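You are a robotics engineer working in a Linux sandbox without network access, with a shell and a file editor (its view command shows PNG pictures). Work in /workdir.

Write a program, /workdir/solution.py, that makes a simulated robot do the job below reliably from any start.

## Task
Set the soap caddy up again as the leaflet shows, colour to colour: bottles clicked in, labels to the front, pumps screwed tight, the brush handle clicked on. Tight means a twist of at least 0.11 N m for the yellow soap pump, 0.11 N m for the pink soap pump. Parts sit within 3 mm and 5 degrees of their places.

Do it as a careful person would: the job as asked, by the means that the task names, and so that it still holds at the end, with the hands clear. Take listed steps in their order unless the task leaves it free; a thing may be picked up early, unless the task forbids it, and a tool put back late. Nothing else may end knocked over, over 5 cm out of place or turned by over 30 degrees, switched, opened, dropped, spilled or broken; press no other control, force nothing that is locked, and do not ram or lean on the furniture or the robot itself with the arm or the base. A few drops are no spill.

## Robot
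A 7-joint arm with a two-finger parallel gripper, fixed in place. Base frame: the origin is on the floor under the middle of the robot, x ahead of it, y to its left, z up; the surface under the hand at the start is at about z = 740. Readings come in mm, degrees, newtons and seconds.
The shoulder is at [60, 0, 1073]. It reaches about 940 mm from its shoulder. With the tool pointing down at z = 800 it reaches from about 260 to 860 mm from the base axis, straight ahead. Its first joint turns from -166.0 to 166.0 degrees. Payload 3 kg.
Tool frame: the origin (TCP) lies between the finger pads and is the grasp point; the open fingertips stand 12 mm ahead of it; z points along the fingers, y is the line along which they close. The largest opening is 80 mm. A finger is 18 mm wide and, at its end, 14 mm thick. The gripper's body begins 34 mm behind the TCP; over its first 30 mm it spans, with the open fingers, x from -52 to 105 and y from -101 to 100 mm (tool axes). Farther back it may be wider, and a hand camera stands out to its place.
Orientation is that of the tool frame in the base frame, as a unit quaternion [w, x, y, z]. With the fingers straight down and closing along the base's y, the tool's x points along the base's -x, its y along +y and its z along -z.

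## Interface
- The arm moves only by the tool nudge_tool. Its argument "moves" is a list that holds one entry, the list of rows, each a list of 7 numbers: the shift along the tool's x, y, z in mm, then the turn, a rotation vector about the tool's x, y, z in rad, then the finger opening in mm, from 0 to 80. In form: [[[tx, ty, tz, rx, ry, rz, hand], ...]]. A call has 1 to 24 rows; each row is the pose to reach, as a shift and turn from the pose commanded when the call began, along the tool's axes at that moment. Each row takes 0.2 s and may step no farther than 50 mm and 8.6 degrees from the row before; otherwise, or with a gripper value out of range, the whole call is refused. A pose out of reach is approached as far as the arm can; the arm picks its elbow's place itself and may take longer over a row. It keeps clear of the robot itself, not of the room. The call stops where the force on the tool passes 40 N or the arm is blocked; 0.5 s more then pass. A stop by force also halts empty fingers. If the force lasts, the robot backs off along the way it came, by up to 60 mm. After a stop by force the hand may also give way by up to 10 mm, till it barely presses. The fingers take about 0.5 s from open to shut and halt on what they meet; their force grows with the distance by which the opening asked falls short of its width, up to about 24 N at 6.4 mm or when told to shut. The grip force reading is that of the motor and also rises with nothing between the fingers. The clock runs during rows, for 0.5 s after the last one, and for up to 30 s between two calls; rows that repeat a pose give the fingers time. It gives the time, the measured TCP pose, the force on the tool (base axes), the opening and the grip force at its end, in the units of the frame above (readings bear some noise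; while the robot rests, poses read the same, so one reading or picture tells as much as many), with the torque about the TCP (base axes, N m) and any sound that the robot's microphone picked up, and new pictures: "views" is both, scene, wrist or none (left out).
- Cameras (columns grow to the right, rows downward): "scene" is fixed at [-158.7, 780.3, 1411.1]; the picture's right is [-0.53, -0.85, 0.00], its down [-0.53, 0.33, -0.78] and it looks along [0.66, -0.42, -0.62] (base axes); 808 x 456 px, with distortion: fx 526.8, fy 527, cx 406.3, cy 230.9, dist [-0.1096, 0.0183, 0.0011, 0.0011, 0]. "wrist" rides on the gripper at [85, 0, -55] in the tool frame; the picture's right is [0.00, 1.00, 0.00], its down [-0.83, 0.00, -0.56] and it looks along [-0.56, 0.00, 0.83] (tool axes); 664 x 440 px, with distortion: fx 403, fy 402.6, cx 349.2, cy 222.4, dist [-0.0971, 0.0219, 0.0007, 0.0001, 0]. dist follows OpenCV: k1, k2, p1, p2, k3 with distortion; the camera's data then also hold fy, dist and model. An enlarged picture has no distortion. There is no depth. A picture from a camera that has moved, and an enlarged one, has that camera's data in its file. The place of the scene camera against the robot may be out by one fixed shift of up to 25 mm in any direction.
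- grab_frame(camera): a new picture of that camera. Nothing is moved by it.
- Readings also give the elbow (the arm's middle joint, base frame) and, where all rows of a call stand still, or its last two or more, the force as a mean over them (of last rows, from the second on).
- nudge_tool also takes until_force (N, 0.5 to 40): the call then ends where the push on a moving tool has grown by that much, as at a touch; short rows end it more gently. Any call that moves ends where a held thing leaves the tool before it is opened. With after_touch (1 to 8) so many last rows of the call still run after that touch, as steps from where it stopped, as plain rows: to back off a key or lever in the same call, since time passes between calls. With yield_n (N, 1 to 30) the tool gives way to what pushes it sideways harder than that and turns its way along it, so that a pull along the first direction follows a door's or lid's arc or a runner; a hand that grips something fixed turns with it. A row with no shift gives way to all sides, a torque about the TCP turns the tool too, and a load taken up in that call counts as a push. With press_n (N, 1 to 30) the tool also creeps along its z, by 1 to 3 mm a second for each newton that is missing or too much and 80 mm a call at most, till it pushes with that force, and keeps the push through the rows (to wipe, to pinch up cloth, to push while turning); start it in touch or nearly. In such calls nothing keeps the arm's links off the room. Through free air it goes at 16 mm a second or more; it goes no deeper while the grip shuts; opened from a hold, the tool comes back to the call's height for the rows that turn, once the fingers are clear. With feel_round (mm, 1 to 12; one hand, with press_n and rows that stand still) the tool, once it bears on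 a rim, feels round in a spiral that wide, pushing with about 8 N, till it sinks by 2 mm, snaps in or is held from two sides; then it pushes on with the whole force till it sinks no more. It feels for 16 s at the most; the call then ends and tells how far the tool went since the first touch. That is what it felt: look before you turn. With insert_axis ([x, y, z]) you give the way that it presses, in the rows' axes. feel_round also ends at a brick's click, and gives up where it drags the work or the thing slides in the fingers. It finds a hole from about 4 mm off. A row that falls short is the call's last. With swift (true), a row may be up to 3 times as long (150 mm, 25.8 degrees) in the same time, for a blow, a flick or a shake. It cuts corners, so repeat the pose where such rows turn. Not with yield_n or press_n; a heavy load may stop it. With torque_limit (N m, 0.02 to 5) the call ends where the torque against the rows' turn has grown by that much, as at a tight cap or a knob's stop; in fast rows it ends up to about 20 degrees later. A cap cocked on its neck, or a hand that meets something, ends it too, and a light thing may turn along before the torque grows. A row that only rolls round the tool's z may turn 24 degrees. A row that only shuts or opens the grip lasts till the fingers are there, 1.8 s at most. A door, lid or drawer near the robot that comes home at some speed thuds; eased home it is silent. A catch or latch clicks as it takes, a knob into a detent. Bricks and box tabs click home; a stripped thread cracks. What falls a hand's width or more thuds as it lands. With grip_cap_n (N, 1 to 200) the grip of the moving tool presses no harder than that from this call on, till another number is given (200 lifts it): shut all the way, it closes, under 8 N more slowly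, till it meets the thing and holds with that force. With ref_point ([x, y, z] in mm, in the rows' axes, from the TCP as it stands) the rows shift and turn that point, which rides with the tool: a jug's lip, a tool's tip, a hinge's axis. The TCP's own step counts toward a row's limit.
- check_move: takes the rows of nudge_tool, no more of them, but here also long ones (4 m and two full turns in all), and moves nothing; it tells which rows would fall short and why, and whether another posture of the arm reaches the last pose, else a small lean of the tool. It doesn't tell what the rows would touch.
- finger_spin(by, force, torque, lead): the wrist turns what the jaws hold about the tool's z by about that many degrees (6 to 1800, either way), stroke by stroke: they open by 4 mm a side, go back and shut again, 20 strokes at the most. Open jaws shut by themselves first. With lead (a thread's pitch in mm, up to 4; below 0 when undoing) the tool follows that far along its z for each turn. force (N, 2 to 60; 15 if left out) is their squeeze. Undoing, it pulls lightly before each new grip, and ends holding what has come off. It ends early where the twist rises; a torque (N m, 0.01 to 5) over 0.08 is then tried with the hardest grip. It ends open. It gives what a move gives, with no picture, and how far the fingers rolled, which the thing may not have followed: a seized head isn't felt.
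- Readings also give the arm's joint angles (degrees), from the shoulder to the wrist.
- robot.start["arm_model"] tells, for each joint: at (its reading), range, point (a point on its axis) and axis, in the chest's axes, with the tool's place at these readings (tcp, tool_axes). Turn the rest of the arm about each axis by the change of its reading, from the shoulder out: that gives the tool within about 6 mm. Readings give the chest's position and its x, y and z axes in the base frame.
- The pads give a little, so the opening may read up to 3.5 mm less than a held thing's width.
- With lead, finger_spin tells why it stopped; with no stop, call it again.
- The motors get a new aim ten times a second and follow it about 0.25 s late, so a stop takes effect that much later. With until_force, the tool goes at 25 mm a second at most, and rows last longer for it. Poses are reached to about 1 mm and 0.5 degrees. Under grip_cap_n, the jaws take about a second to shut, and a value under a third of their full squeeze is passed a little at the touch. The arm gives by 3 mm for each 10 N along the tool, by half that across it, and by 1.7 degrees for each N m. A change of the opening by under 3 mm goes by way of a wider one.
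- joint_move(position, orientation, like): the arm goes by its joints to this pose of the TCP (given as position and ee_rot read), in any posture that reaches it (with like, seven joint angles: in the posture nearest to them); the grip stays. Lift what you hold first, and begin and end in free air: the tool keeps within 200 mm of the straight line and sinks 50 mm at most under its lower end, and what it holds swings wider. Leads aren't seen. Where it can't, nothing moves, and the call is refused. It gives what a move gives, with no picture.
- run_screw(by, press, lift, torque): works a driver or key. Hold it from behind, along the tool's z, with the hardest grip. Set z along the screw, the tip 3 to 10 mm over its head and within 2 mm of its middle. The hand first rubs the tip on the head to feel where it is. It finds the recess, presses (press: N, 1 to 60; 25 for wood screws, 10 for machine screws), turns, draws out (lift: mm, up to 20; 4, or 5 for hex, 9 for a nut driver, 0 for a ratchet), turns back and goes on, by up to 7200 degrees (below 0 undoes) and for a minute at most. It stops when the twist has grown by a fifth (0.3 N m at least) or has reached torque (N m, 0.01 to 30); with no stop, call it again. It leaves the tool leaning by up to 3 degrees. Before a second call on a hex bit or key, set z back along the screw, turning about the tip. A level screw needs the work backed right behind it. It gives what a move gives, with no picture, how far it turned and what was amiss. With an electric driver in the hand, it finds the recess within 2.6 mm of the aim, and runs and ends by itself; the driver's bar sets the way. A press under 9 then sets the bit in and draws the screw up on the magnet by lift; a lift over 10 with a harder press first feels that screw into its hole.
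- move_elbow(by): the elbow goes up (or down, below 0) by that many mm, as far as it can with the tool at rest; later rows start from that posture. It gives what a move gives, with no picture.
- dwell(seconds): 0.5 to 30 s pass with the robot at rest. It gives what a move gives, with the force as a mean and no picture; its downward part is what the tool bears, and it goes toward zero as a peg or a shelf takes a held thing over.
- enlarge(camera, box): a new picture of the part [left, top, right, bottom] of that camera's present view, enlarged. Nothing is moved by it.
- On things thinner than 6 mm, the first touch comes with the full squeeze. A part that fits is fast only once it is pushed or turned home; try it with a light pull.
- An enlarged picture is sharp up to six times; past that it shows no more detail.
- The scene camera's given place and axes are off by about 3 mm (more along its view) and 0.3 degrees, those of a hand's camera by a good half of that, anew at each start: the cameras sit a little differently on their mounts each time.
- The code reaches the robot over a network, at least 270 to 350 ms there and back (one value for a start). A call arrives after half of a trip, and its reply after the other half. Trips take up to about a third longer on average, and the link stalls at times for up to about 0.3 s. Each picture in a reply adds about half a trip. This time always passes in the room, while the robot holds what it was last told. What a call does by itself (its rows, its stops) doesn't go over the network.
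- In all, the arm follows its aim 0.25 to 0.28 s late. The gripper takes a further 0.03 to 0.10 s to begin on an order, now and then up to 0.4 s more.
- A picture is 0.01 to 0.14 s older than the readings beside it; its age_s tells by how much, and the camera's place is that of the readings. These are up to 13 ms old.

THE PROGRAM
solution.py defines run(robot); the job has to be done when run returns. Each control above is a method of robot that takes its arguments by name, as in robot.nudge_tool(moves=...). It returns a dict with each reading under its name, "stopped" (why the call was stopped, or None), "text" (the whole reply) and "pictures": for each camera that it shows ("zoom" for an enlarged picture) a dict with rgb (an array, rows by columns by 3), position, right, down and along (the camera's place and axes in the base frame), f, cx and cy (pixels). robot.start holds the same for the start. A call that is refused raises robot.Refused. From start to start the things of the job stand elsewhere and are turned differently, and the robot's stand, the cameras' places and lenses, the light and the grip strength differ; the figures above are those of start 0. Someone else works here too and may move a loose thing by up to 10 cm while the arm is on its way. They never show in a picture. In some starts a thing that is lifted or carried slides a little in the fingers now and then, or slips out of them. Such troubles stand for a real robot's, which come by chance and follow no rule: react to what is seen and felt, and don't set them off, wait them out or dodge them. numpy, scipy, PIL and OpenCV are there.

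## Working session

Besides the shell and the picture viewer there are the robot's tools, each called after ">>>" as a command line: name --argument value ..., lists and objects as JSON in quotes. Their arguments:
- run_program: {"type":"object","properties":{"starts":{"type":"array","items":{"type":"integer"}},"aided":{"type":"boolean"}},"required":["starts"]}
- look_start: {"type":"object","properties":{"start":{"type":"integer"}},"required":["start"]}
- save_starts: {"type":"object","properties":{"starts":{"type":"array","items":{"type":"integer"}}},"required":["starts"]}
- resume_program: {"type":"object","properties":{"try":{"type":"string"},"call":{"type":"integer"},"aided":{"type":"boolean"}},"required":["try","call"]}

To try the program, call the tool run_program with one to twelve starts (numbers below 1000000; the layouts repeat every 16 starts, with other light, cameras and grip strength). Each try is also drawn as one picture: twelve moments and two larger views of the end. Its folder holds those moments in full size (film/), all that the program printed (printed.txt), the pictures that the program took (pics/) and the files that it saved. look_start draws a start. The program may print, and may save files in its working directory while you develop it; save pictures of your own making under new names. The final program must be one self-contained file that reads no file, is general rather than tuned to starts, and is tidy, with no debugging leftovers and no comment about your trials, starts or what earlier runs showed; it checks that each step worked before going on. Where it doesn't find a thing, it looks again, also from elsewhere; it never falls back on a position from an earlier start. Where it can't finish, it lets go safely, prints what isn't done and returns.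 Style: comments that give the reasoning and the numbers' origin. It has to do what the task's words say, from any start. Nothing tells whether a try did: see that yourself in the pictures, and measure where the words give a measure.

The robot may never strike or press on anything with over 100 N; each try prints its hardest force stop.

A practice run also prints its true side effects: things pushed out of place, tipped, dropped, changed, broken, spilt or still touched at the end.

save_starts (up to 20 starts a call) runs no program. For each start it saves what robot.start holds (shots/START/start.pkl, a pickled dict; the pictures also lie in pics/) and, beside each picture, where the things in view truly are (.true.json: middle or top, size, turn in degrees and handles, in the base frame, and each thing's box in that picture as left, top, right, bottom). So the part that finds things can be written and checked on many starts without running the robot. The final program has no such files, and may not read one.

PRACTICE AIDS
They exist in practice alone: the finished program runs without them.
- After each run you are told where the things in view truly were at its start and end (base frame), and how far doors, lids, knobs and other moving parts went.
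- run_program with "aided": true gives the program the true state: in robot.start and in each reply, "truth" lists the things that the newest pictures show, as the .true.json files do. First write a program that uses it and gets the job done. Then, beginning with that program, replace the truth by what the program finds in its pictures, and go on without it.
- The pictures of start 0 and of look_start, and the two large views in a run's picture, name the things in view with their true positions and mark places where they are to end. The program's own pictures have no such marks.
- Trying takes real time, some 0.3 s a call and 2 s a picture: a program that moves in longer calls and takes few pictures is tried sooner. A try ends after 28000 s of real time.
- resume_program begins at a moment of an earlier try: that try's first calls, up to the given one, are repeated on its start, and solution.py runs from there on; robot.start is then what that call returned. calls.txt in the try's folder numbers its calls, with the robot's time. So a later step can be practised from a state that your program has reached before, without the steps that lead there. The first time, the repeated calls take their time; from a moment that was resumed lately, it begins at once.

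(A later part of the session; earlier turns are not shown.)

```bash
cd /workdir; ls dev; wc -l dev/*.py; cat dev/build.sh; cat dev/g_job.py
```

```text
C12.pkl
a_geom.py
b_things.py
brief.sh
build.sh
buildx.sh
c_arm.py
d_vision.py
dev.py
devfit.py
devjob.py
e1.py
e10.py
e11.py
e12.py
e13.py
e14.py
e15.py
e16.py
e2.py
e3.py
e4.py
e5.py
e6.py
e7.py
e8.py
e9.py
e_thing.py
ed.py
f1.py
f2.py
f3.py
f4.py
f5.py
f_plan.py
g_job.py
h_work.py
lib0.py
lib1.py
note.py
ortho.py
rec.py
replay.py
s1.py
shapes_dev.py
x1.py
x2.py
x3.py
   224 dev/a_geom.py
    82 dev/b_things.py
   262 dev/c_arm.py
   355 dev/d_vision.py
    93 dev/dev.py
    81 dev/devfit.py
    12 dev/devjob.py
    27 dev/e1.py
    11 dev/e10.py
    24 dev/e11.py
     8 dev/e12.py
    28 dev/e13.py
    13 dev/e14.py
    25 dev/e15.py
    14 dev/e16.py
    22 dev/e2.py
    33 dev/e3.py
    27 dev/e4.py
    26 dev/e5.py
    27 dev/e6.py
    10 dev/e7.py
     8 dev/e8.py
    20 dev/e9.py
   128 dev/e_thing.py
     9 dev/ed.py
     7 dev/f1.py
    13 dev/f2.py
     8 dev/f3.py
    19 dev/f4.py
    16 dev/f5.py
   165 dev/f_plan.py
   312 dev/g_job.py
   518 dev/h_work.py
    63 dev/lib0.py
    17 dev/lib1.py
    11 dev/note.py
    18 dev/ortho.py
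    31 dev/rec.py
    23 dev/replay.py
    15 dev/s1.py
    30 dev/shapes_dev.py
    12 dev/x1.py
    15 dev/x2.py
    14 dev/x3.py
  2876 total
cd /workdir/dev; cat a_geom.py b_things.py c_arm.py d_vision.py e_thing.py f_plan.py g_job.py h_work.py note.py rec.py > ../solution.py; python -m pyflakes ../solution.py 2>/dev/null; python -c "compile(open('../solution.py').read(),'s','exec')"


# ---------------------------------------------------------------------------
# Looking, and keeping track of where everything is
# ---------------------------------------------------------------------------

def leeway(mm, degrees, freedom):
    return np.repeat([mm, np.radians(degrees)], 3) * freedom


class Watcher:
    """Moves the hand through free air, takes pictures and keeps the things' poses up to date."""

    def __init__(self, robot):
        self.robot, self.arm, self.things = robot, Arm(robot), Things()
        self.kinematics = self.arm.kinematics
        self.cameras = {'wrist': Camera(2, 0.2), 'scene': Camera(20, 0.3)}
        self.held = self.in_hand = self.sought = self.grasp = self.table = None
        self.calibrated = False
        self.first_view = self.view(robot.start['pictures']['scene'], 'scene')

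    def room(self, *but):
        return Room(self.things.others(self.held, *but), self.kinematics, self.first_view.given[:3, 3])

    def view(self, picture, camera):
        opening = float(round(self.arm.width))
        if camera == 'wrist':                  # the pads' ridges stand 2 mm proud
            parts = [(fingers(max(0.0, opening - 3)), self.arm.pose), (fingers(opening), self.arm.pose)]
        else:
            parts = [(hand(opening), self.arm.pose), (self.kinematics.body(self.arm.joints), np.eye(4))]
        return View(picture, self.cameras[camera], parts)

    def look(self, camera='wrist'):
        """A picture of its own, since one that comes with a move may be from before the arm stood still."""
        reply = self.robot.grab_frame(camera=camera)
        self.arm.listen(reply)
        if self.held:
            self.held.pose = self.arm.pose @ self.in_hand
        return self.view(reply['pictures'][camera], camera)

    def travel(self, goal, floor=ABOVE_ALL):
        """Goes to a pose by a clear way. The empty hand crosses above everything, since things may have been
        moved; a held thing is carried no higher than it has to be, as long as all things' places are known."""
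        arm = self.arm
        solids = [(hand(float(round(arm.width))), np.eye(4))]
        if self.held:
            solids.append((self.held.shape, self.in_hand))
            floor = TABLE + 15 if self.things.others() == self.things.all else floor
        arm.lift_elbow()
        for last in (bool(self.held), True):
            for legs, path in itertools.islice(self.room().routes(arm.pose, arm.joints, goal, solids, floor), 6):
                if arm.can_follow(path):
                    for pose, turning in legs:
                        if max(abs(turning), *gap(arm.aim, pose)) > 2:
                            arm.reach(pose, turning=turning, step=35 if self.held else 48)
                    return
            if last:
                raise Trouble('there is no clear way for the ' + (self.held.name if self.held else 'hand'))
            self.repose(goal)

    def repose(self, goal):
        """Where no straight way leads, the arm goes by its joints to a plain posture on the goal's side, high
        enough for the 50 mm that such a move may sink."""
        arm, shoulder = self.arm, self.kinematics.shoulder
        high = ABOVE_ALL + 170
        plain = tool_pose(shoulder * [1, 1, 0] + 560 * unit((goal[:3, 3] - shoulder) * [1, 1, 0]) + high * Z,
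                          yaw_and_tilt(goal)[0])
        arm.move(above_all(arm.pose), step=25)
        for remedy in (arm.unwind, lambda: arm.move(shift(*(plain - arm.pose)[:3, 3] / 2) @ arm.pose)):
            arm.move(raised(arm.pose, max(0, high - arm.pose[2, 3])))
            if lowest(hand(OPEN), arm.pose) < ABOVE_ALL + 50:
                remedy()
        arm.by_joints(plain, self.kinematics.solve([plain])[0][0])

    def survey(self, again=False):
        """Pictures from 540 mm of all of the table that is in reach; other ones the second time."""
        top = self.table or TableTop([self.first_view])
        offsets = top.points[top.inside > 0] - self.kinematics.shoulder
        offsets = offsets[np.hypot(*offsets.T[:2]) < 800]
        centre = heading(offsets.mean(0))
        # A picture reaches some 35 degrees round to each side.
        span = np.clip(np.percentile(wrap(heading(offsets.T) - centre), [3, 97]) + [18, -18], [-45, 20], [-20, 45])
        views = []
        for k, azimuth in enumerate(centre + np.linspace(*span, 5)):
            radius, elevation = ((560, 76), (780, 64))[(k + again) % 2]
            target = self.kinematics.shoulder * [1, 1, 0] + apply(turn(Z, azimuth), [radius, 0, TABLE])
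            self.travel(eye_pose(target, azimuth, elevation, 540), floor=1060)
            views.append(self.look())
        return views

    def refine(self, thing, views, freedom=None, mm=6.0):
        """Fits a thing by its edges. One that stands on the table or in the caddy is level; one that hangs in
        the stand or on another part may lean a little."""
        if freedom is None:
            level = np.abs(LEVELS - thing.pose[2, 3]).min() < 0.01
            freedom = TUMBLED if not thing.upright else STANDING if level else np.array([1, 1, 0.2, 0.1, 0.1, 1])
        fit({thing: leeway(mm, 2 * mm, freedom)}, views, self.things.others(thing),
            reaches=(4, 2.5, 1.5, 1, 0.6, 0.4)[0 if mm > 3 else 2:])

    def borne_out(self, thing, views, enough=0.5):
        """A figure from 0 to 1; a true pose gets over 0.75, a false one seldom over 0.55."""
        colour, edge, shown = support(thing, views, self.things.others(thing))
        return colour * edge * min(1.0, shown / enough)

    def search(self, thing, views):
        """Tries the likely poses, then upright ones anywhere, then any at all. Tells whether it was found."""
        evidence = Evidence(thing, views, self.things.others(thing), None if thing.printed else self.table)
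        size, things = max(10.0, thing.shape.radius / 5), self.things

        def rounds():
            yield thing.likely + self.usual_places(thing), None
            for height, freedom in ((thing.height, STANDING), (None, TUMBLED), (None, TUMBLED)):
                poses = evidence.guesses(2500 if height else 9000, height)
                if len(poses) and (height or thing.holds):
                    yield [evidence.climb(poses, freedom, size, 40 if height else 120)[0]], freedom

        best, best_pose = 0.55, None
        for poses, freedom in rounds():
            for thing.pose in poses:
                for _ in range(2):
                    thing.pose = which_way(thing, views, self.things.others(thing))[0]
                    self.refine(thing, views, freedom)
                    if thing.printed:
                        self.slide(thing, views)
                quality = self.borne_out(thing, views)
                # The empty tray's rim and shadows look much like the rack, so any other place for it comes first.
                if thing is things.rack and not thing.seated and things.caddy.covers(thing.middle):
                    quality = min(quality, 0.56) * thing.lifted
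                if thing.holds and things.leaflet.covers(thing.middle, margin=10):
                    quality = 0                # only its picture
                if quality > best:
                    best, best_pose = quality, thing.pose
            if best > 0.72:
                break
        thing.pose, thing.views = best_pose, [view for view in views if view.camera is self.cameras['wrist']]
        if best_pose is not None:
            self.set_level(thing)
        return best_pose is not None

    def slide(self, thing, views):
        """The leaflet's long edges don't tell where it is along them, and the wall behind is as grey as it is."""
        poses, qualities = [thing.pose @ shift(x) for x in np.arange(-90, 91, 2.5)], []
        for thing.pose in poses:
            qualities.append(self.borne_out(thing, views))
        thing.pose = poses[np.argmax(qualities)]

    def usual_places(self, thing):
        """Besides the stand, a part may be in its place already; a pump also loosely."""
        things = self.things
        if not thing.holds or things.caddy.pose is None:
            return things.hangs(thing)
        rises = (0, COLLAR_LOOSE - COLLAR_TIGHT) if thing.spouted else (0,)
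        return things.hangs(thing) + [raised(things.place_of(thing), by) for by in rises]

    def set_level(self, thing):
        """A thing found within the fit's error of standing on the table or in the caddy does stand there. The
        sponge looks the same upside down: it is taken to have turned as little as can be."""
        if thing is self.things.sponge:
            top = thing.likely[0][:3, 2] if thing.likely else Z
            if thing.pose[:3, 2] @ top < 0 if abs(thing.pose[2, 2]) < 0.5 else thing.pose[2, 2] < 0:
                thing.pose = thing.pose @ about(thing.shape.middle * Z, turn(Y, 180))
        floor = min(LEVELS, key=lambda z: abs(thing.pose[2, 3] - z))
        if angle(thing.pose[:3, 2], Z) < 5 and abs(thing.pose[2, 3] - floor) < 3 and thing.height == TABLE:
            level = turn(Z, heading(thing.pose[:3, 0]))
            thing.pose = shift(*(thing.middle - apply(level, thing.shape.middle))[:2], floor) @ level

    def look_at(self, thing, earlier=(), distance=250, above=0):
        """A close picture from above everything: from a side that shows the thing well and is unlike
        those of the earlier views."""
        room, middle, options = self.room(), thing.middle + above * Z, []
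        others, points = self.things.others(thing), apply(thing.pose, thing.shape.skin[::20])
        sides = [unit(view.pose[:3, 3] - middle) for view in earlier]
        for azimuth, elevation in itertools.product(range(0, 360, 30), (56, 42, 72)):
            pose = eye_pose(middle, azimuth, elevation, distance)
            lacking = max(0, ABOVE_ALL - lowest(hand(OPEN), pose)) / np.sin(np.radians(elevation))
            pose = eye_pose(middle, azimuth, elevation, distance + lacking)
            eye = (pose @ HAND_CAMERA)[:3, 3]
            hidden = np.zeros(len(points), bool)
            for other in others:
                hidden |= other.shape.hides(*(apply(inverse(other.pose), p) for p in (points, eye)))
            new = min([angle(eye - middle, side) for side in sides] + [60])
            mm, degrees = gap(self.arm.pose, pose)
            options.append((3 * hidden.mean() - new / 20 + abs(elevation - 54) / 40 + degrees / 400, pose))
        reach, postures = room.reach([pose for _, pose in options], back=0)
        for k in np.argsort([cost for cost, _ in options] + reach)[:12]:
            pose = options[k][1]
            if reach[k] < np.inf and room.clearance(hand(OPEN), [pose]) > 15 and room.arm_clear([postures[k]]):
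                self.travel(pose)
                return self.look()
        raise Trouble('there is no place from which to look at the ' + thing.name)

    def tell_way(self, thing):
        """Turns a thing's pose to where its label, spout or dark side is, if its views show that. A spout is
        too thin to be told from afar."""
        pose, lead = which_way(thing, thing.views, self.things.others(thing))
        note('way', thing.name, lead)
        close = any(np.linalg.norm(view.pose[:3, 3] - thing.middle) < 400 for view in thing.views)
        sure = close and lead > 0.35 if thing.spouted else lead > 0.25
        if sure or not thing.way_known:
            thing.pose, thing.way_known = pose, sure
        return thing.way_known

    def find(self, thing):
        """Looks for a thing from where the hand is, then over the whole table, then again from elsewhere.
        What seems to be it is looked at closely from two sides."""
        for attempt in range(3):
            views = [self.look('scene')] + (self.survey(again=attempt == 2) if attempt else [self.look()])
            if not self.search(thing, views) and not self.suspect(thing, views):
                continue
            close = [self.look_at(thing)]
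            close.append(self.look_at(thing, close))
            thing.forget()
            if self.search(thing, close):
                return
        raise Trouble('the %s is not to be found' % thing.name)

    def suspect(self, thing, views):
        """Takes the best match by colour alone as a place worth a closer look."""
        evidence = Evidence(thing, views, self.things.others(thing), self.table)
        poses = evidence.guesses(6000)
        if len(poses):
            pose, score = evidence.climb(poses, TUMBLED)
            thing.pose = pose if score > 0.25 else None
        return thing.pose is not None

    def know(self, thing):
        """Makes sure of a thing's pose and of which way it faces."""
        if thing.pose is None:
            self.find(thing)
        for _ in range(4):
            if thing.way_known or self.tell_way(thing):
                return
            view = self.look_at(thing, thing.views)
            self.confirm(thing, view)
        if not self.tell_way(thing):
            raise Trouble('it does not show which way the %s faces' % thing.name)

    def confirm(self, thing, view, mm=6.0):
        """Betters a thing's pose by a new close view, and tells whether that shows enough of it to do so.
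        It is trouble if the thing isn't there any more."""
        before = thing.pose
        if support(thing, [view], self.things.others(thing))[2] < 0.3:
            return False
        self.refine(thing, [view], mm=mm)
        if not thing.way_known:
            thing.pose = which_way(thing, thing.views + [view], self.things.others(thing))[0]
        if self.borne_out(thing, [view], enough=0.3) < 0.42:
            thing.pose = before
            thing.forget()
            raise Trouble('the %s is not where it was' % thing.name)
        moved = np.linalg.norm(thing.middle - apply(before, thing.shape.middle)) > 3
        thing.views = [view] if moved else thing.views + [view]
        self.refine(thing, thing.views[-3:], mm=2)
        return True

    def review(self, views):
        """Forgets whatever the views plainly show not to be in its place; that is trouble."""
        def missing(thing, view):
            others = self.things.others(thing)
            if np.linalg.norm(view.pose[:3, 3] - thing.middle) > 450:
                return vacated(thing, view, others)
            colour, edge, shown = support(thing, [view], others)
            return shown > 0.5 and (colour < 0.45 or edge < 0.35)

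        gone = [thing for thing in self.things.others(self.held) if any(missing(thing, view) for view in views)]
        for thing in gone:
            thing.forget()
        if gone:
            raise Trouble('moved: ' + ', '.join(thing.name for thing in gone))

    def look_round(self):
        """Finds everything, then corrects both cameras' places by the things' edges."""
        things = self.things
        views = self.survey()
        self.table = TableTop(views)
        for thing in things.all:
            thing.forget()
        for thing in things.all:
            self.search(thing, views)
        if things.leaflet.pose is None:
            self.search(things.leaflet, views + [self.look('scene')])
        if things.caddy.pose is None:
            views += self.survey(again=True)
            if not self.search(things.caddy, views):
                raise Trouble('the caddy is not to be found')
        # Seen from all sides, the caddy only stays in one place if the hand's camera is where it is taken to be.
        close = []
        for _ in range(4):
            close.append(self.look_at(things.caddy, close, distance=330))
        standing = [thing for thing in things.others(things.leaflet) if thing.pose[2, 3] == TABLE]
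        fit({thing: leeway(5, 5, STANDING) for thing in standing}, views + close, things.others(*standing),
            [self.cameras['wrist']], reaches=(3, 2, 1.5, 1, 0.6, 0.4))
        for thing in things.others():
            if self.borne_out(thing, close) > 0.6:
                thing.views += close
            if thing not in standing:
                self.refine(thing, thing.views)
        self.place_scene_camera(self.look('scene'))
        self.calibrated = True

    def place_scene_camera(self, view):
        """It may be out by 25 mm: first the shift that suits the colours best, then the edges."""
        known, camera = self.things.others(), view.camera
        shifts = twisted(np.c_[list(itertools.product(range(-28, 29, 4), repeat=3)), np.zeros((15 ** 3, 3))])
        shifts = shifts[np.linalg.norm(shifts[:, :3, 3], axis=1) < 31]
        colours = view.unexplained([], None)
        best = shifts[sum(thing.marks.score(shifts @ thing.pose, view, colours) for thing in known).argmax()]
        camera.correction = shift(*(-best[:3, 3] @ view.given[:3, :3]))
        fit({thing: np.zeros(6) for thing in known if not thing.printed}, [view], [self.things.leaflet][:
            self.things.leaflet in known], [camera], reaches=(4, 3, 2, 1.5))
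        if self.things.leaflet in known:
            self.refine(self.things.leaflet, self.things.leaflet.views + [view])
```

```bash
cd /workdir; cat dev/c_arm.py
```

```text
# ---------------------------------------------------------------------------
# The arm and its hand
# ---------------------------------------------------------------------------

DOWN = turn(Y, 180)                            # the tool pointing straight down
OPEN = 80.0


class Trouble(Exception):
    """A step didn't go as expected; the robot frees its hand, looks again and retries."""


def tool_pose(position, yaw, tilt=(0.0, 0.0)):
    """Any pose of the tool, as a turn about the upright and then a tilt from straight down (rad)."""
    return shift(*position) @ turn(Z, yaw) @ twisted([0, 0, 0, *tilt, 0]) @ DOWN


def yaw_and_tilt(T):
    lean = swing(Z, -T[:3, 2])
    yaw = heading((inverse(lean) @ T @ DOWN)[:3, 0])
    return yaw, apply(turn(Z, -yaw), rotvec(lean))[:2]


def between(A, B, parts, turning=0.0):
    """Poses on the way from A to B. With equal tilts the tool only turns about the upright, so that what it
    holds stays level; of the turns that lead there it makes the one nearest to so many degrees."""
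    (yaw, tilt), (end_yaw, end_tilt) = yaw_and_tilt(A), yaw_and_tilt(B)
    by = turning + wrap(end_yaw - yaw - turning)
    return [tool_pose(A[:3, 3] + s * (B - A)[:3, 3], yaw + s * by, tilt + s * (end_tilt - tilt)) for s in parts]


def effort(A, B, mm, degrees, turning=0.0):
    """How many steps of so many mm and degrees the way from A to B takes."""
    (yaw, tilt), (end_yaw, end_tilt) = yaw_and_tilt(A), yaw_and_tilt(B)
    turned = np.hypot(turning + wrap(end_yaw - yaw - turning), np.degrees(np.linalg.norm(end_tilt - tilt)))
    return max(gap(A, B)[0] / mm, turned / degrees, 1e-6)


def sampled(A, B, turning):
    n = int(np.ceil(effort(A, B, 20, 8, turning)))
    return between(A, B, np.arange(1, n + 1) / n, turning)


@functools.lru_cache(maxsize=None)
def fingers(opening):
    pieces = []
    for side in (-1, 1):
        inner = side * opening / 2
        pad = block((-9, 9), (inner, inner + side * 15), (-6, 12))
        root = block((-10.5, 10.5), (inner + side * 2, inner + side * 27), (-36, -22))
        pieces += [pad, np.vstack([pad[pad[:, 2] < 0], root])]
    return Solid(pieces)


@functools.lru_cache(maxsize=None)
def hand(opening):
    """In the tool frame: the fingers, the body, the box on its one side, the camera and its bracket on
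    the other, and the wrist's last link."""
    body = np.vstack([block((-24, 24), (-102, 102), (-34, -35)), block((-32, 32), (-104, 104), (-55, -102))])
    return Solid([hull.points for hull in fingers(opening).hulls] + [
        body, block((-52, -28), (-18, 18), (-86, -44)), block((70, 112), (-22, 22), (-88, -46)),
        block((28, 95), (-15, 15), (-104, -72)), lathe((48, -100), (62, -130), (62, -215), sides=12)])


class Kinematics:
    """The arm's joints as the robot describes them, for many postures at once."""

    def __init__(self, start):
        model, chest = start['arm_model'], np.eye(4)
        chest[:3, :3], chest[:3, 3] = np.transpose(start['chest axes']), start['chest position']
        self.points, self.axes = apply(chest, model['point']), unit(np.array(model['axis']) @ chest[:3, :3].T)
        self.at, self.limits = np.array(model['at']), np.array(model['range']).T
        self.tool = reading_pose(start)
        self.shoulder = self.points[1]

    def forward(self, q):
        """The tool's poses, and a point on and the direction of each joint's axis."""
        T, points, axes = np.tile(np.eye(4), (len(q), 1, 1)), [], []
        for point, axis, by in zip(self.points, self.axes, np.radians(q - self.at).T[:, :, None, None]):
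            points.append(T[:, :3, :3] @ point + T[:, :3, 3])
            axes.append(T[:, :3, :3] @ axis)
            K = np.zeros((4, 4))
            K[:3, :3] = np.cross(np.eye(3), axis)
            K[:3, 3] = -K[:3, :3] @ point
            T = T + T @ (np.sin(by) * K + (1 - np.cos(by)) * (K @ K))
        return T @ self.tool, np.stack(points, 1), np.stack(axes, 1)

    def solve(self, poses, q=None, rounds=25):
        """Postures for the poses, elbow up unless begun from q, and the degrees that each has to spare
        to a joint's end or to the stretched elbow; negative where the pose isn't reached."""
        poses = np.asarray(poses)
        if q is None:
            q = np.tile([0.0, 20, 0, 100, 0, 60, 0], (len(poses), 1))
            q[:, 0] = heading((poses[:, :3, 3] - 150 * poses[:, :3, 2] - self.shoulder).T)
            middle = self.limits[:, 6].mean()
            R = poses[:, :3, :3] @ DOWN[:3, :3]
            yaw = np.degrees(np.arctan2(R[:, 1, 0] - R[:, 0, 1], R[:, 0, 0] + R[:, 1, 1]))
            q[:, 6] = middle + wrap(q[:, 0] - yaw - middle)
        low, high = self.limits.copy()
        low[3] = 34                                # at 27 degrees the elbow is stretched
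        mobility = np.array([1, 1, 0.3, 1, 1, 1, 1])   # the third joint swings the elbow aside
        for _ in range(rounds):
            T, points, axes = self.forward(q)
            error = np.c_[(poses - T)[:, :3, 3] / 300, rotvec(poses @ inverse(T))]
            if np.abs(error).max() < 1e-3:
                break
            J = np.concatenate([np.cross(axes, T[:, None, :3, 3] - points) / 300, axes], axis=2)
            moved = J * mobility[:, None]
            step = (moved @ np.linalg.solve(J.transpose(0, 2, 1) @ moved + 1e-3 * np.eye(6), error[..., None]))[..., 0]
            step /= np.maximum(1, np.abs(step).max(1, keepdims=True) / 0.4)
            q = np.clip(q + np.degrees(step), low, high)
        spare = np.minimum(q - low, high - q).min(1)
        return q, np.where(np.abs(error).max(1) < 4e-3, spare, -1.0)

    def follow(self, q, poses):
        """The postures along a row of near poses, or None if a joint would come to its end."""
        way = []
        for pose in poses:
            (q,), (spare,) = self.solve([pose], q[None], rounds=8)
            if spare < 1:
                return None
            way.append(q)
        return np.array(way)

    def links(self, q):
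        """Rods with round ends: upper arm, elbow, forearm, its bulge to one side, wrist, and last joint's motor."""
        _, (points,), (axes,) = self.forward(np.array([q]))
        shoulder, upper, elbow, wrist, last = points[[1, 2, 3, 5, 6]]
        last, fore = last + axes[6] * (axes[6] @ (wrist - last)), wrist - 350 * axes[4]
        return [(shoulder, upper, 75), (elbow - 50 * axes[3], elbow + 50 * axes[3], 70), (fore, wrist, 66),
                ((fore + wrist) / 2, wrist + 80 * axes[5], 55), (wrist, last, 62),
                (last - 45 * axes[6], last + 60 * axes[6], 55)]

    def body(self, q):
        """The arm and its pedestal as a solid, generously, for what they hide from the scene camera."""
        column = (self.shoulder * [1, 1, 0], self.shoulder, 110)
        return Solid([rod(a - r * unit(b - a), b + r * unit(b - a), r + 25) for a, b, r in self.links(q) + [column]])


def reading_pose(reading):
    T = shift(*reading['position'])
    T[:3, :3] = Rotation.from_quat(np.roll(reading['ee_rot'], -1)).as_matrix()
    return T


class Arm:
    """Sends the moves and keeps the latest reading."""

    def __init__(self, robot):
        self.robot, self.kinematics = robot, Kinematics(robot.start)
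        self.asked, self.heard, self.pops = OPEN, [], 0
        self.note(robot.start)
        self.aim = self.pose                   # the pose last commanded, from which the rows count

    def note(self, reply):
        self.reading, self.pose, self.joints = reply, reading_pose(reply), np.array(reply['joint angles'])
        self.width = reply['grip_width']
        self.listen(reply)
        return reply['stopped']

    def listen(self, reply):
        for sounds in re.findall(r'heard: ([^\n;]*)', reply.get('text', '')):
            self.heard += re.findall('snap|pop', sounds)
            self.pops += sounds.count('pop')

    def nudge(self, twists, **options):
        """Runs rows given in the tool's frame and tells why they were stopped, if they were."""
        rows = [[*map(float, twist), float(self.asked)] for twist in twists]
        stopped = self.note(self.robot.nudge_tool(moves=[rows], **options))
        # Each move misses its aim afresh by about a millimetre, so one reading only corrects the aim in part.
        aim = self.aim @ twisted(twists[-1])
        lost = stopped or 'press_n' in options or max(gap(aim, self.pose)) > 4
        self.aim = self.pose if lost else aim @ twisted(0.3 * twist_of(inverse(aim) @ self.pose))
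        if stopped and 'left the tool' in stopped:
            raise Trouble('the thing slipped out of the fingers')
        return stopped

    def move(self, goal, step=45.0, turning=0.0, eased=True, **options):
        """Goes straight to a pose, at most step mm a row. A row may turn 8.6 degrees and a call has 24
        rows; easing in and out like a cosine makes the fastest row 1.57 times the mean one."""
        rows = effort(self.aim, goal, step, 7.5, turning) * (1.57 if eased else 1)
        calls = int(np.ceil(rows / 24))
        for end in between(self.aim, goal, np.arange(1, calls + 1) / calls, turning):
            n = min(24, int(np.ceil(rows / calls)))
            parts = np.arange(1, n + 1) / n
            poses = between(self.aim, end, (1 - np.cos(np.pi * parts)) / 2 if eased else parts)
            stopped = self.nudge(twist_of(inverse(self.aim) @ np.array(poses)), **options)
            if stopped:
                return stopped
        return None

    def reach(self, goal, **options):
        """A move through free air, which has to arrive."""
        stopped = self.move(goal, **options)
        mm, degrees = gap(self.pose, goal)
        if stopped or mm > 12 or degrees > 3:
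            raise Trouble('the arm did not arrive: %s' % (stopped or 'short by %.0f mm, %.0f degrees' % (mm, degrees)))

    def settle(self, goal):
        """Goes there once more if the arm has missed a pose by more than usual."""
        if max(gap(self.pose, goal)) > 1.6:
            self.reach(goal, step=10)

    def grip(self, opening, **options):
        self.asked = opening
        self.nudge(np.zeros((1, 6)), **options)

    def creep(self, goal, step=5.0):
        """A slow move among things, which ends at any touch; tells whether there was one."""
        return bool(self.move(goal, step=step, eased=False, until_force=3.5))

    def press(self, force, rows=16, feel_round=None):
        """Bears straight down. The hand gives way sideways, so that chamfers guide it and the caddy isn't
        shoved, or else feels round for the hole."""
        options = {'feel_round': feel_round} if feel_round else {'yield_n': 1}
        self.nudge(np.zeros((rows, 6)), press_n=force, insert_axis=(-self.pose[2, :3]).tolist(), **options)

    @property
    def snapped(self):
        return self.heard[-1:] == ['snap']

    @property
    def twist(self):
        """The torque against a clockwise turn of the tool while it points down."""
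        return self.reading['wrist_torque'][2]

    def lift_elbow(self):
        """Rolling the wrist to and fro lets the elbow drift aside, where it costs reach and hangs low."""
        if abs(self.joints[2]) > 35:
            self.note(self.robot.move_elbow(by=300))

    def unwind(self):
        """Rolls the wrist away from its end, where the arm can come to a deadlock."""
        by = np.clip(self.joints[6] - self.kinematics.limits[:, 6].mean(), -90, 90)
        self.move(self.aim @ turn(Z, -by))
        self.lift_elbow()

    def by_joints(self, goal, like):
        orientation = np.roll(Rotation.from_matrix(goal[:3, :3]).as_quat(), 1)
        try:
            self.note(self.robot.joint_move(position=goal[:3, 3].tolist(), orientation=orientation.tolist(),
                                            like=like.tolist()))
        except self.robot.Refused as refusal:
            raise Trouble('the arm cannot go there: %s' % refusal)
        self.aim = self.pose

    def can_follow(self, path):
        """Asks the robot, whose choice of the elbow's place decides, whether it can go along a path."""
        poses = np.array(path)[np.unique(np.linspace(0, len(path) - 1, 24).astype(int))]
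        twists = twist_of(inverse(self.pose) @ poses)
        for before, twist in zip(twists, twists[1:]):      # past half a turn the vector has to go on growing
            beyond = twist[3:] - 2 * np.pi * unit(twist[3:])
            if np.linalg.norm(beyond - before[3:]) < np.linalg.norm(twist[3:] - before[3:]):
                twist[3:] = beyond
        try:
            reply = self.robot.check_move(moves=[[[*map(float, twist), float(self.asked)] for twist in twists]])
        except self.robot.Refused:
            return False
        self.listen(reply)
        return not reply.get('would fall short')
```

```bash
cd /workdir; sed -n 1,270p dev/h_work.py
```

```text
# ---------------------------------------------------------------------------
# Handling
# ---------------------------------------------------------------------------

THREAD_TURN = 892.0                            # degrees from the thread's first catch to tight: 2.5 turns, nearly
THREAD_SINK = (COLLAR_LOOSE - COLLAR_TIGHT) / THREAD_TURN
TIGHT = 0.11                                   # N m, as the task asks
AWKWARD = 10.0                                 # a plan's cost with the hand far aslant or close to things
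TWIST_NOISE = 0.021                            # N m, the scatter of one reading


class Handler(Watcher):
    """Takes things, carries them and sets them down."""

    def choose(self, thing, goals=None, holds=None, ignoring=()):
        return next(self.room(thing, *ignoring).plans(thing, goals, holds), None)

    def approach(self, thing, grasp):
        """Brings the open fingers round a thing. It may have been moved while the arm was on its way, so
        there is a look from above everything and another from just before it."""
        arm, before = self.arm, grasp.pose @ shift(z=-way_out(thing, grasp))
        self.grasp, self.sought = grasp, thing
        arm.asked, planned = spread(grasp.width), thing.pose @ before
        self.travel(above_all(planned))
        seen = False
        for near, pose in ((False, before), (True, grasp.pose)):
            views = [self.look()] + ([] if near else [self.look('scene')])
            self.review(views)
            if near or support(thing, views[:1], self.things.others(thing))[2] > 0.6:
                seen |= self.confirm(thing, views[0], mm=3 if near else 6)
            if gap(planned, thing.pose @ before)[0] > 5:
                raise Trouble('the %s has shifted' % thing.name)
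            if near and not seen or arm.creep(thing.pose @ pose):
                thing.forget()
                raise Trouble('something is in the way of the fingers or the view at the ' + thing.name)
        arm.settle(thing.pose @ grasp.pose)

    def close_on(self, thing, grasp):
        """The pads give by up to 3.5 mm."""
        self.arm.grip(0.0)
        thing.lifted = self.arm.width > 2
        if not grasp.width - 5 < self.arm.width < grasp.width + 2.5:
            raise Trouble('the fingers closed to %.0f mm on the %s' % (self.arm.width, thing.name))

    def take(self, thing, grasp):
        arm = self.arm
        self.approach(thing, grasp)
        self.held, self.origin = thing, thing.pose
        thing.seated = thing.fast = False
        self.in_hand = inverse(arm.pose) @ thing.pose
        self.close_on(thing, grasp)
        self.in_hand = inverse(arm.pose) @ thing.pose
        arm.reach(raised(arm.pose, self.room().headroom(thing, thing.pose)), step=10)
        self.look_in_hand()

    def look_in_hand(self):
        """Measures how the thing lies in the hand now. Between flat pads it can slide, and turn about the
        line along which they close, but hardly move otherwise."""
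        thing, arm, view = self.held, self.arm, self.look()
        if arm.width < self.grasp.width - 8:
            raise Trouble('the %s is not in the fingers' % thing.name)
        others, expected = self.things.others(thing), thing.pose
        sliding, best = np.array([1, 0.2, 1, 0.2, 1, 0.1]), (0, thing.pose)
        for searched in (False, True):
            if searched:
                evidence = Evidence(thing, [view], others, None)
                twists = evidence.random.normal(size=(1500, 6)) * leeway(8, 15, sliding ** 2)
                thing.pose = evidence.climb(arm.pose @ twisted(twists) @ self.in_hand, sliding ** 2, 4,
                                            axes=arm.pose[:3, :3])[0]
            fit({thing: leeway(2, 2, sliding)}, [view], others, frame=arm.pose, reaches=(3, 2, 1.2, 0.7, 0.4, 0.3))
            colour, edge, _ = support(thing, [view], others)
            best = max(best, (colour * edge, thing.pose), key=lambda pair: pair[0])
            if best[0] > 0.75:
                break
        thing.pose = best[1] if best[0] > 0.4 else expected
        self.in_hand = inverse(arm.pose) @ thing.pose
        note('in hand', thing.name, best[0], twist_of(inverse(arm.pose) @ thing.pose @ inverse(expected) @ arm.pose) * [1, 1, 1, 57, 57, 57])
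        return view

    def track(self, base, view):
        """Measures a thing that may have been nudged, and gives its move, which what stands in it shares.
        A part in the caddy is never more than a millimetre or two from its place, however often it is nudged."""
        things, others, before = self.things, self.things.others(base), base.pose
        if support(base, [view], others)[2] < 0.15:
            return np.eye(4)
        if base is not things.caddy:
            base.pose = shift(*(things.place_of(base) - before)[:2, 3] / 2) @ before
        self.refine(base, [view], STANDING, mm=3.5 if base is things.caddy else 1.0)
        moved = base.pose @ inverse(before)
        note('track', base.name, base.pose[:2, 3] - before[:2, 3], gap(before, base.pose)[1])
        for other in others:
            if other is not self.held and other.pose[2, 3] > before[2, 3] + 2 and base.covers(other.pose[:3, 3]):
                other.pose = moved @ other.pose
        return moved

    def put(self, goal, bases=(), click=False):
        """Lowers the held thing into a pose, by feel for the last part. bases are the loose things that
        receive it, the lowest first, which are measured once more from close by."""
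        thing, arm = self.held, self.arm
        hover = self.room().headroom(thing, goal)
        self.travel(raised(goal, hover) @ inverse(self.in_hand))
        for _ in range(3):
            view = self.look_in_hand()
            self.review([view])
            for base in bases:
                middle, moved = base.middle, self.track(base, view)
                goal = (moved if base is bases[0] else shift(*(base.middle - middle))) @ goal
            tool = goal @ inverse(self.in_hand)
            arm.reach(raised(tool, hover), step=10)
            arm.heard = []
            if hover > 18:
                arm.creep(raised(tool, 12))
            if self.seat(goal, click):
                thing.pose, thing.seated, thing.fast = goal, bool(bases), click
                return self.let_go()
            arm.reach(raised(arm.pose, tool[2, 3] + hover - arm.pose[2, 3]), step=8)
        raise Trouble('the %s does not go into its place' % thing.name)

    def seat(self, goal, click):
        """Presses the held thing home and tells whether it is there. A catch takes 3 to 6 N to snap."""
        thing, arm = self.held, self.arm

        def on_rim():
            high = (arm.pose @ self.in_hand - goal)[2, 3]
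            note('seat', thing.name, 'high', high, (arm.pose @ self.in_hand - goal)[:2, 3], arm.reading['force'], arm.heard)
            return high > thing.depth / 2 and not (click and arm.snapped)

        arm.press(6 if click else 4)
        if on_rim():                           # or so it seems, if it has slid down in the fingers
            self.look_in_hand()
            if on_rim():
                arm.press(8, feel_round=3)
        for force in (11, 16):
            if click and not arm.snapped and not on_rim():
                arm.press(force, rows=8)
        return arm.snapped if click else not on_rim()

    def let_go(self):
        """Opens, draws the fingers back off the thing, and looks where it has come to rest."""
        thing, arm = self.held, self.arm
        back = way_out(thing, Grasp(inverse(self.in_hand), self.grasp.width, 0))
        arm.grip(spread(self.grasp.width))
        self.held, thing.views = None, []
        arm.reach(arm.pose @ shift(z=-back), step=15)
        thing.fast = thing.fast and arm.snapped
        self.confirm(thing, self.look(), mm=3)

    def resting_places(self, thing, upright=True):
        """Where a thing may wait: on a free part of the table, or where it came from in the stand. One that
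        is to stay lying is turned so that its top points across the arm, from where the wrist can stand it up."""
        if upright and thing.height > TABLE:
            around = self.room(thing, self.things.stand)
            places = [place @ S for place in self.things.hangs(thing) for S in turns(24)]
            return [place for place in places if around.clearance(thing.shape, [place]) > 3]
        spots, shoulder = self.table.points[::8, ::8][self.table.seen[::8, ::8]], self.kinematics.shoulder
        spots = spots[self.table.holds(spots, 90) & (np.abs(np.hypot(*(spots - shoulder).T[:2]) - 580) < 130)]
        standing = np.vstack([cloud[::10, :2] for _, _, cloud in self.room(thing).clouds])
        free = np.array([np.linalg.norm(standing - spot[:2], axis=1).min() for spot in spots])
        away = np.linalg.norm(spots - thing.middle, axis=1)
        order = np.argsort(np.abs(away - 100) / 8 - np.minimum(free, 140))
        spots = [spots[k] for k in order[:4] if free[k] > 65]
        if upright:
            return [shift(*spot) @ S for spot in spots for S in turns(12)]
        lying = shift(*-thing.middle[:2], -lowest(thing.shape, thing.pose)) @ thing.pose
        return [shift(*spot) @ turn(Z, heading(spot - shoulder) + by - heading(thing.pose[:3, 2])) @ lying
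                for spot in spots for by in (-120, -90, -60, 60, 90, 120)]

    def set_aside(self, thing):
        """Puts a thing where it is easier to take. Tells whether there was a way to."""
        self.know(thing)
        places = [self.resting_places(thing, upright) for upright in {True, thing.upright}]
        plans = [plan for plan in (self.choose(thing, goals) for goals in places if goals) if plan]
        if plans:
            plan = min(plans, key=lambda plan: plan.cost + AWKWARD / 2 * (plan.goal[2, 2] < 0.9))
            note('aside', thing.name, [p.cost for p in plans], plan.goal[:3, 3], plan.grasp.width)
            self.take(thing, plan.grasp)
            self.put(plan.goal)
        return bool(plans)

    def bring(self, thing, goals, bases, click=False):
        """Takes a thing to one of the goal poses. If no one grasp serves well at both ends, a loose part that is
        in the way is moved first, or the thing itself is set down and taken anew."""
        things = self.things
        self.know(thing)
        plan = self.choose(thing, goals)
        cost = plan.cost if plan else np.inf
        if cost > AWKWARD:
            loose = [other for other in things.others(thing, *bases) if other.holds and not other.seated]
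            without = ((other, self.choose(thing, goals, ignoring=[other])) for other in loose)
            in_way = (other for other, freed in without if freed and freed.cost < cost - AWKWARD / 2)
            if any(map(self.set_aside, in_way)) or not (plan and thing.upright) and self.set_aside(thing):
                plan = self.choose(thing, goals)
        if not plan:
            raise Trouble('there is no way yet to take the %s to its place' % thing.name)
        note('plan', thing.name, plan.cost, 'tilt', np.degrees(yaw_and_tilt(plan.grasp.pose)[1]), plan.grasp.pose[:3, 3])
        self.take(thing, plan.grasp)
        self.put(plan.goal, bases, click)

    def put_back(self):
        """Sets the held thing down where it came from or on a free place, and at the last where it is."""
        arm, thing = self.arm, self.held
        for goal in [self.origin] + self.resting_places(thing)[::7] + [None]:
            if not self.held or arm.width < self.grasp.width - 8:
                return
            try:
                if goal is None:
                    arm.creep(raised(arm.pose, TABLE - lowest(thing.shape, arm.pose @ self.in_hand)))
                else:
                    arm.move(raised(arm.pose, self.room().headroom(thing, arm.pose @ self.in_hand)), step=10)
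                    self.put(goal)
            except Trouble as trouble:
                print('putting the %s back: %s' % (thing.name, trouble))

    def free_hand(self):
        """After trouble: lets go safely, and takes the hand up above everything."""
        arm = self.arm
        if self.held:
            self.put_back()
        if self.held:
            self.held.pose = arm.pose @ self.in_hand
            self.held.forget()
            self.held = None
        if arm.asked == 0:
            arm.grip(spread(arm.width))
        if lowest(hand(OPEN), arm.pose) < ABOVE_ALL - 5:
            arm.move(arm.pose @ shift(z=-40), step=10)
            arm.move(above_all(arm.pose), step=25)
        arm.grip(OPEN)


# ---------------------------------------------------------------------------
# The job
# ---------------------------------------------------------------------------

Step = collections.namedtuple('Step', 'name done do')


class Job(Handler):
    def __init__(self, robot):
        super().__init__(robot)
        self.thread = THREAD_TURN              # as last measured
        self.turned = {}                       # degrees, for each pump that sits on its bottle's thread
        self.astray = set()                    # pumps that are to come off again
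        self.facing = set()                    # pumps that were seen to face the front once they were tight
        self.pressed = {}                      # for each bottle, the pops heard until it was last pressed home
        self.inspected, self.failures = False, collections.Counter()

    def set_in(self, thing, base=None, click=False):
        """A part that goes on or into another loose part is centred on where that one really is."""
        goal, bases = self.things.place_of(thing), [self.things.caddy]
        if base:
            goal = shift(*((base.middle - apply(self.things.place_of(base), base.shape.middle)) * [1, 1, 0])) @ goal
            bases.append(base)
        self.bring(thing, goal @ thing.same, bases, click)

    @staticmethod
    def sits_on(pump, bottle):
        if pump.pose is None or bottle.pose is None:
            return False
        x, y, z = apply(inverse(bottle.pose), pump.pose[:3, 3])
        return np.hypot(x, y) < 5 and abs(z - COLLAR_LOOSE) < 12

    def started(self, pump, bottle):
        return self.sits_on(pump, bottle) and pump in self.turned and pump not in self.astray

    def start_pump(self, pump, bottle):
        """The thread catches wherever the pump is set on, so the spout starts as far round from the front as
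        the thread will turn it. A pump that is on already is undone first."""
```

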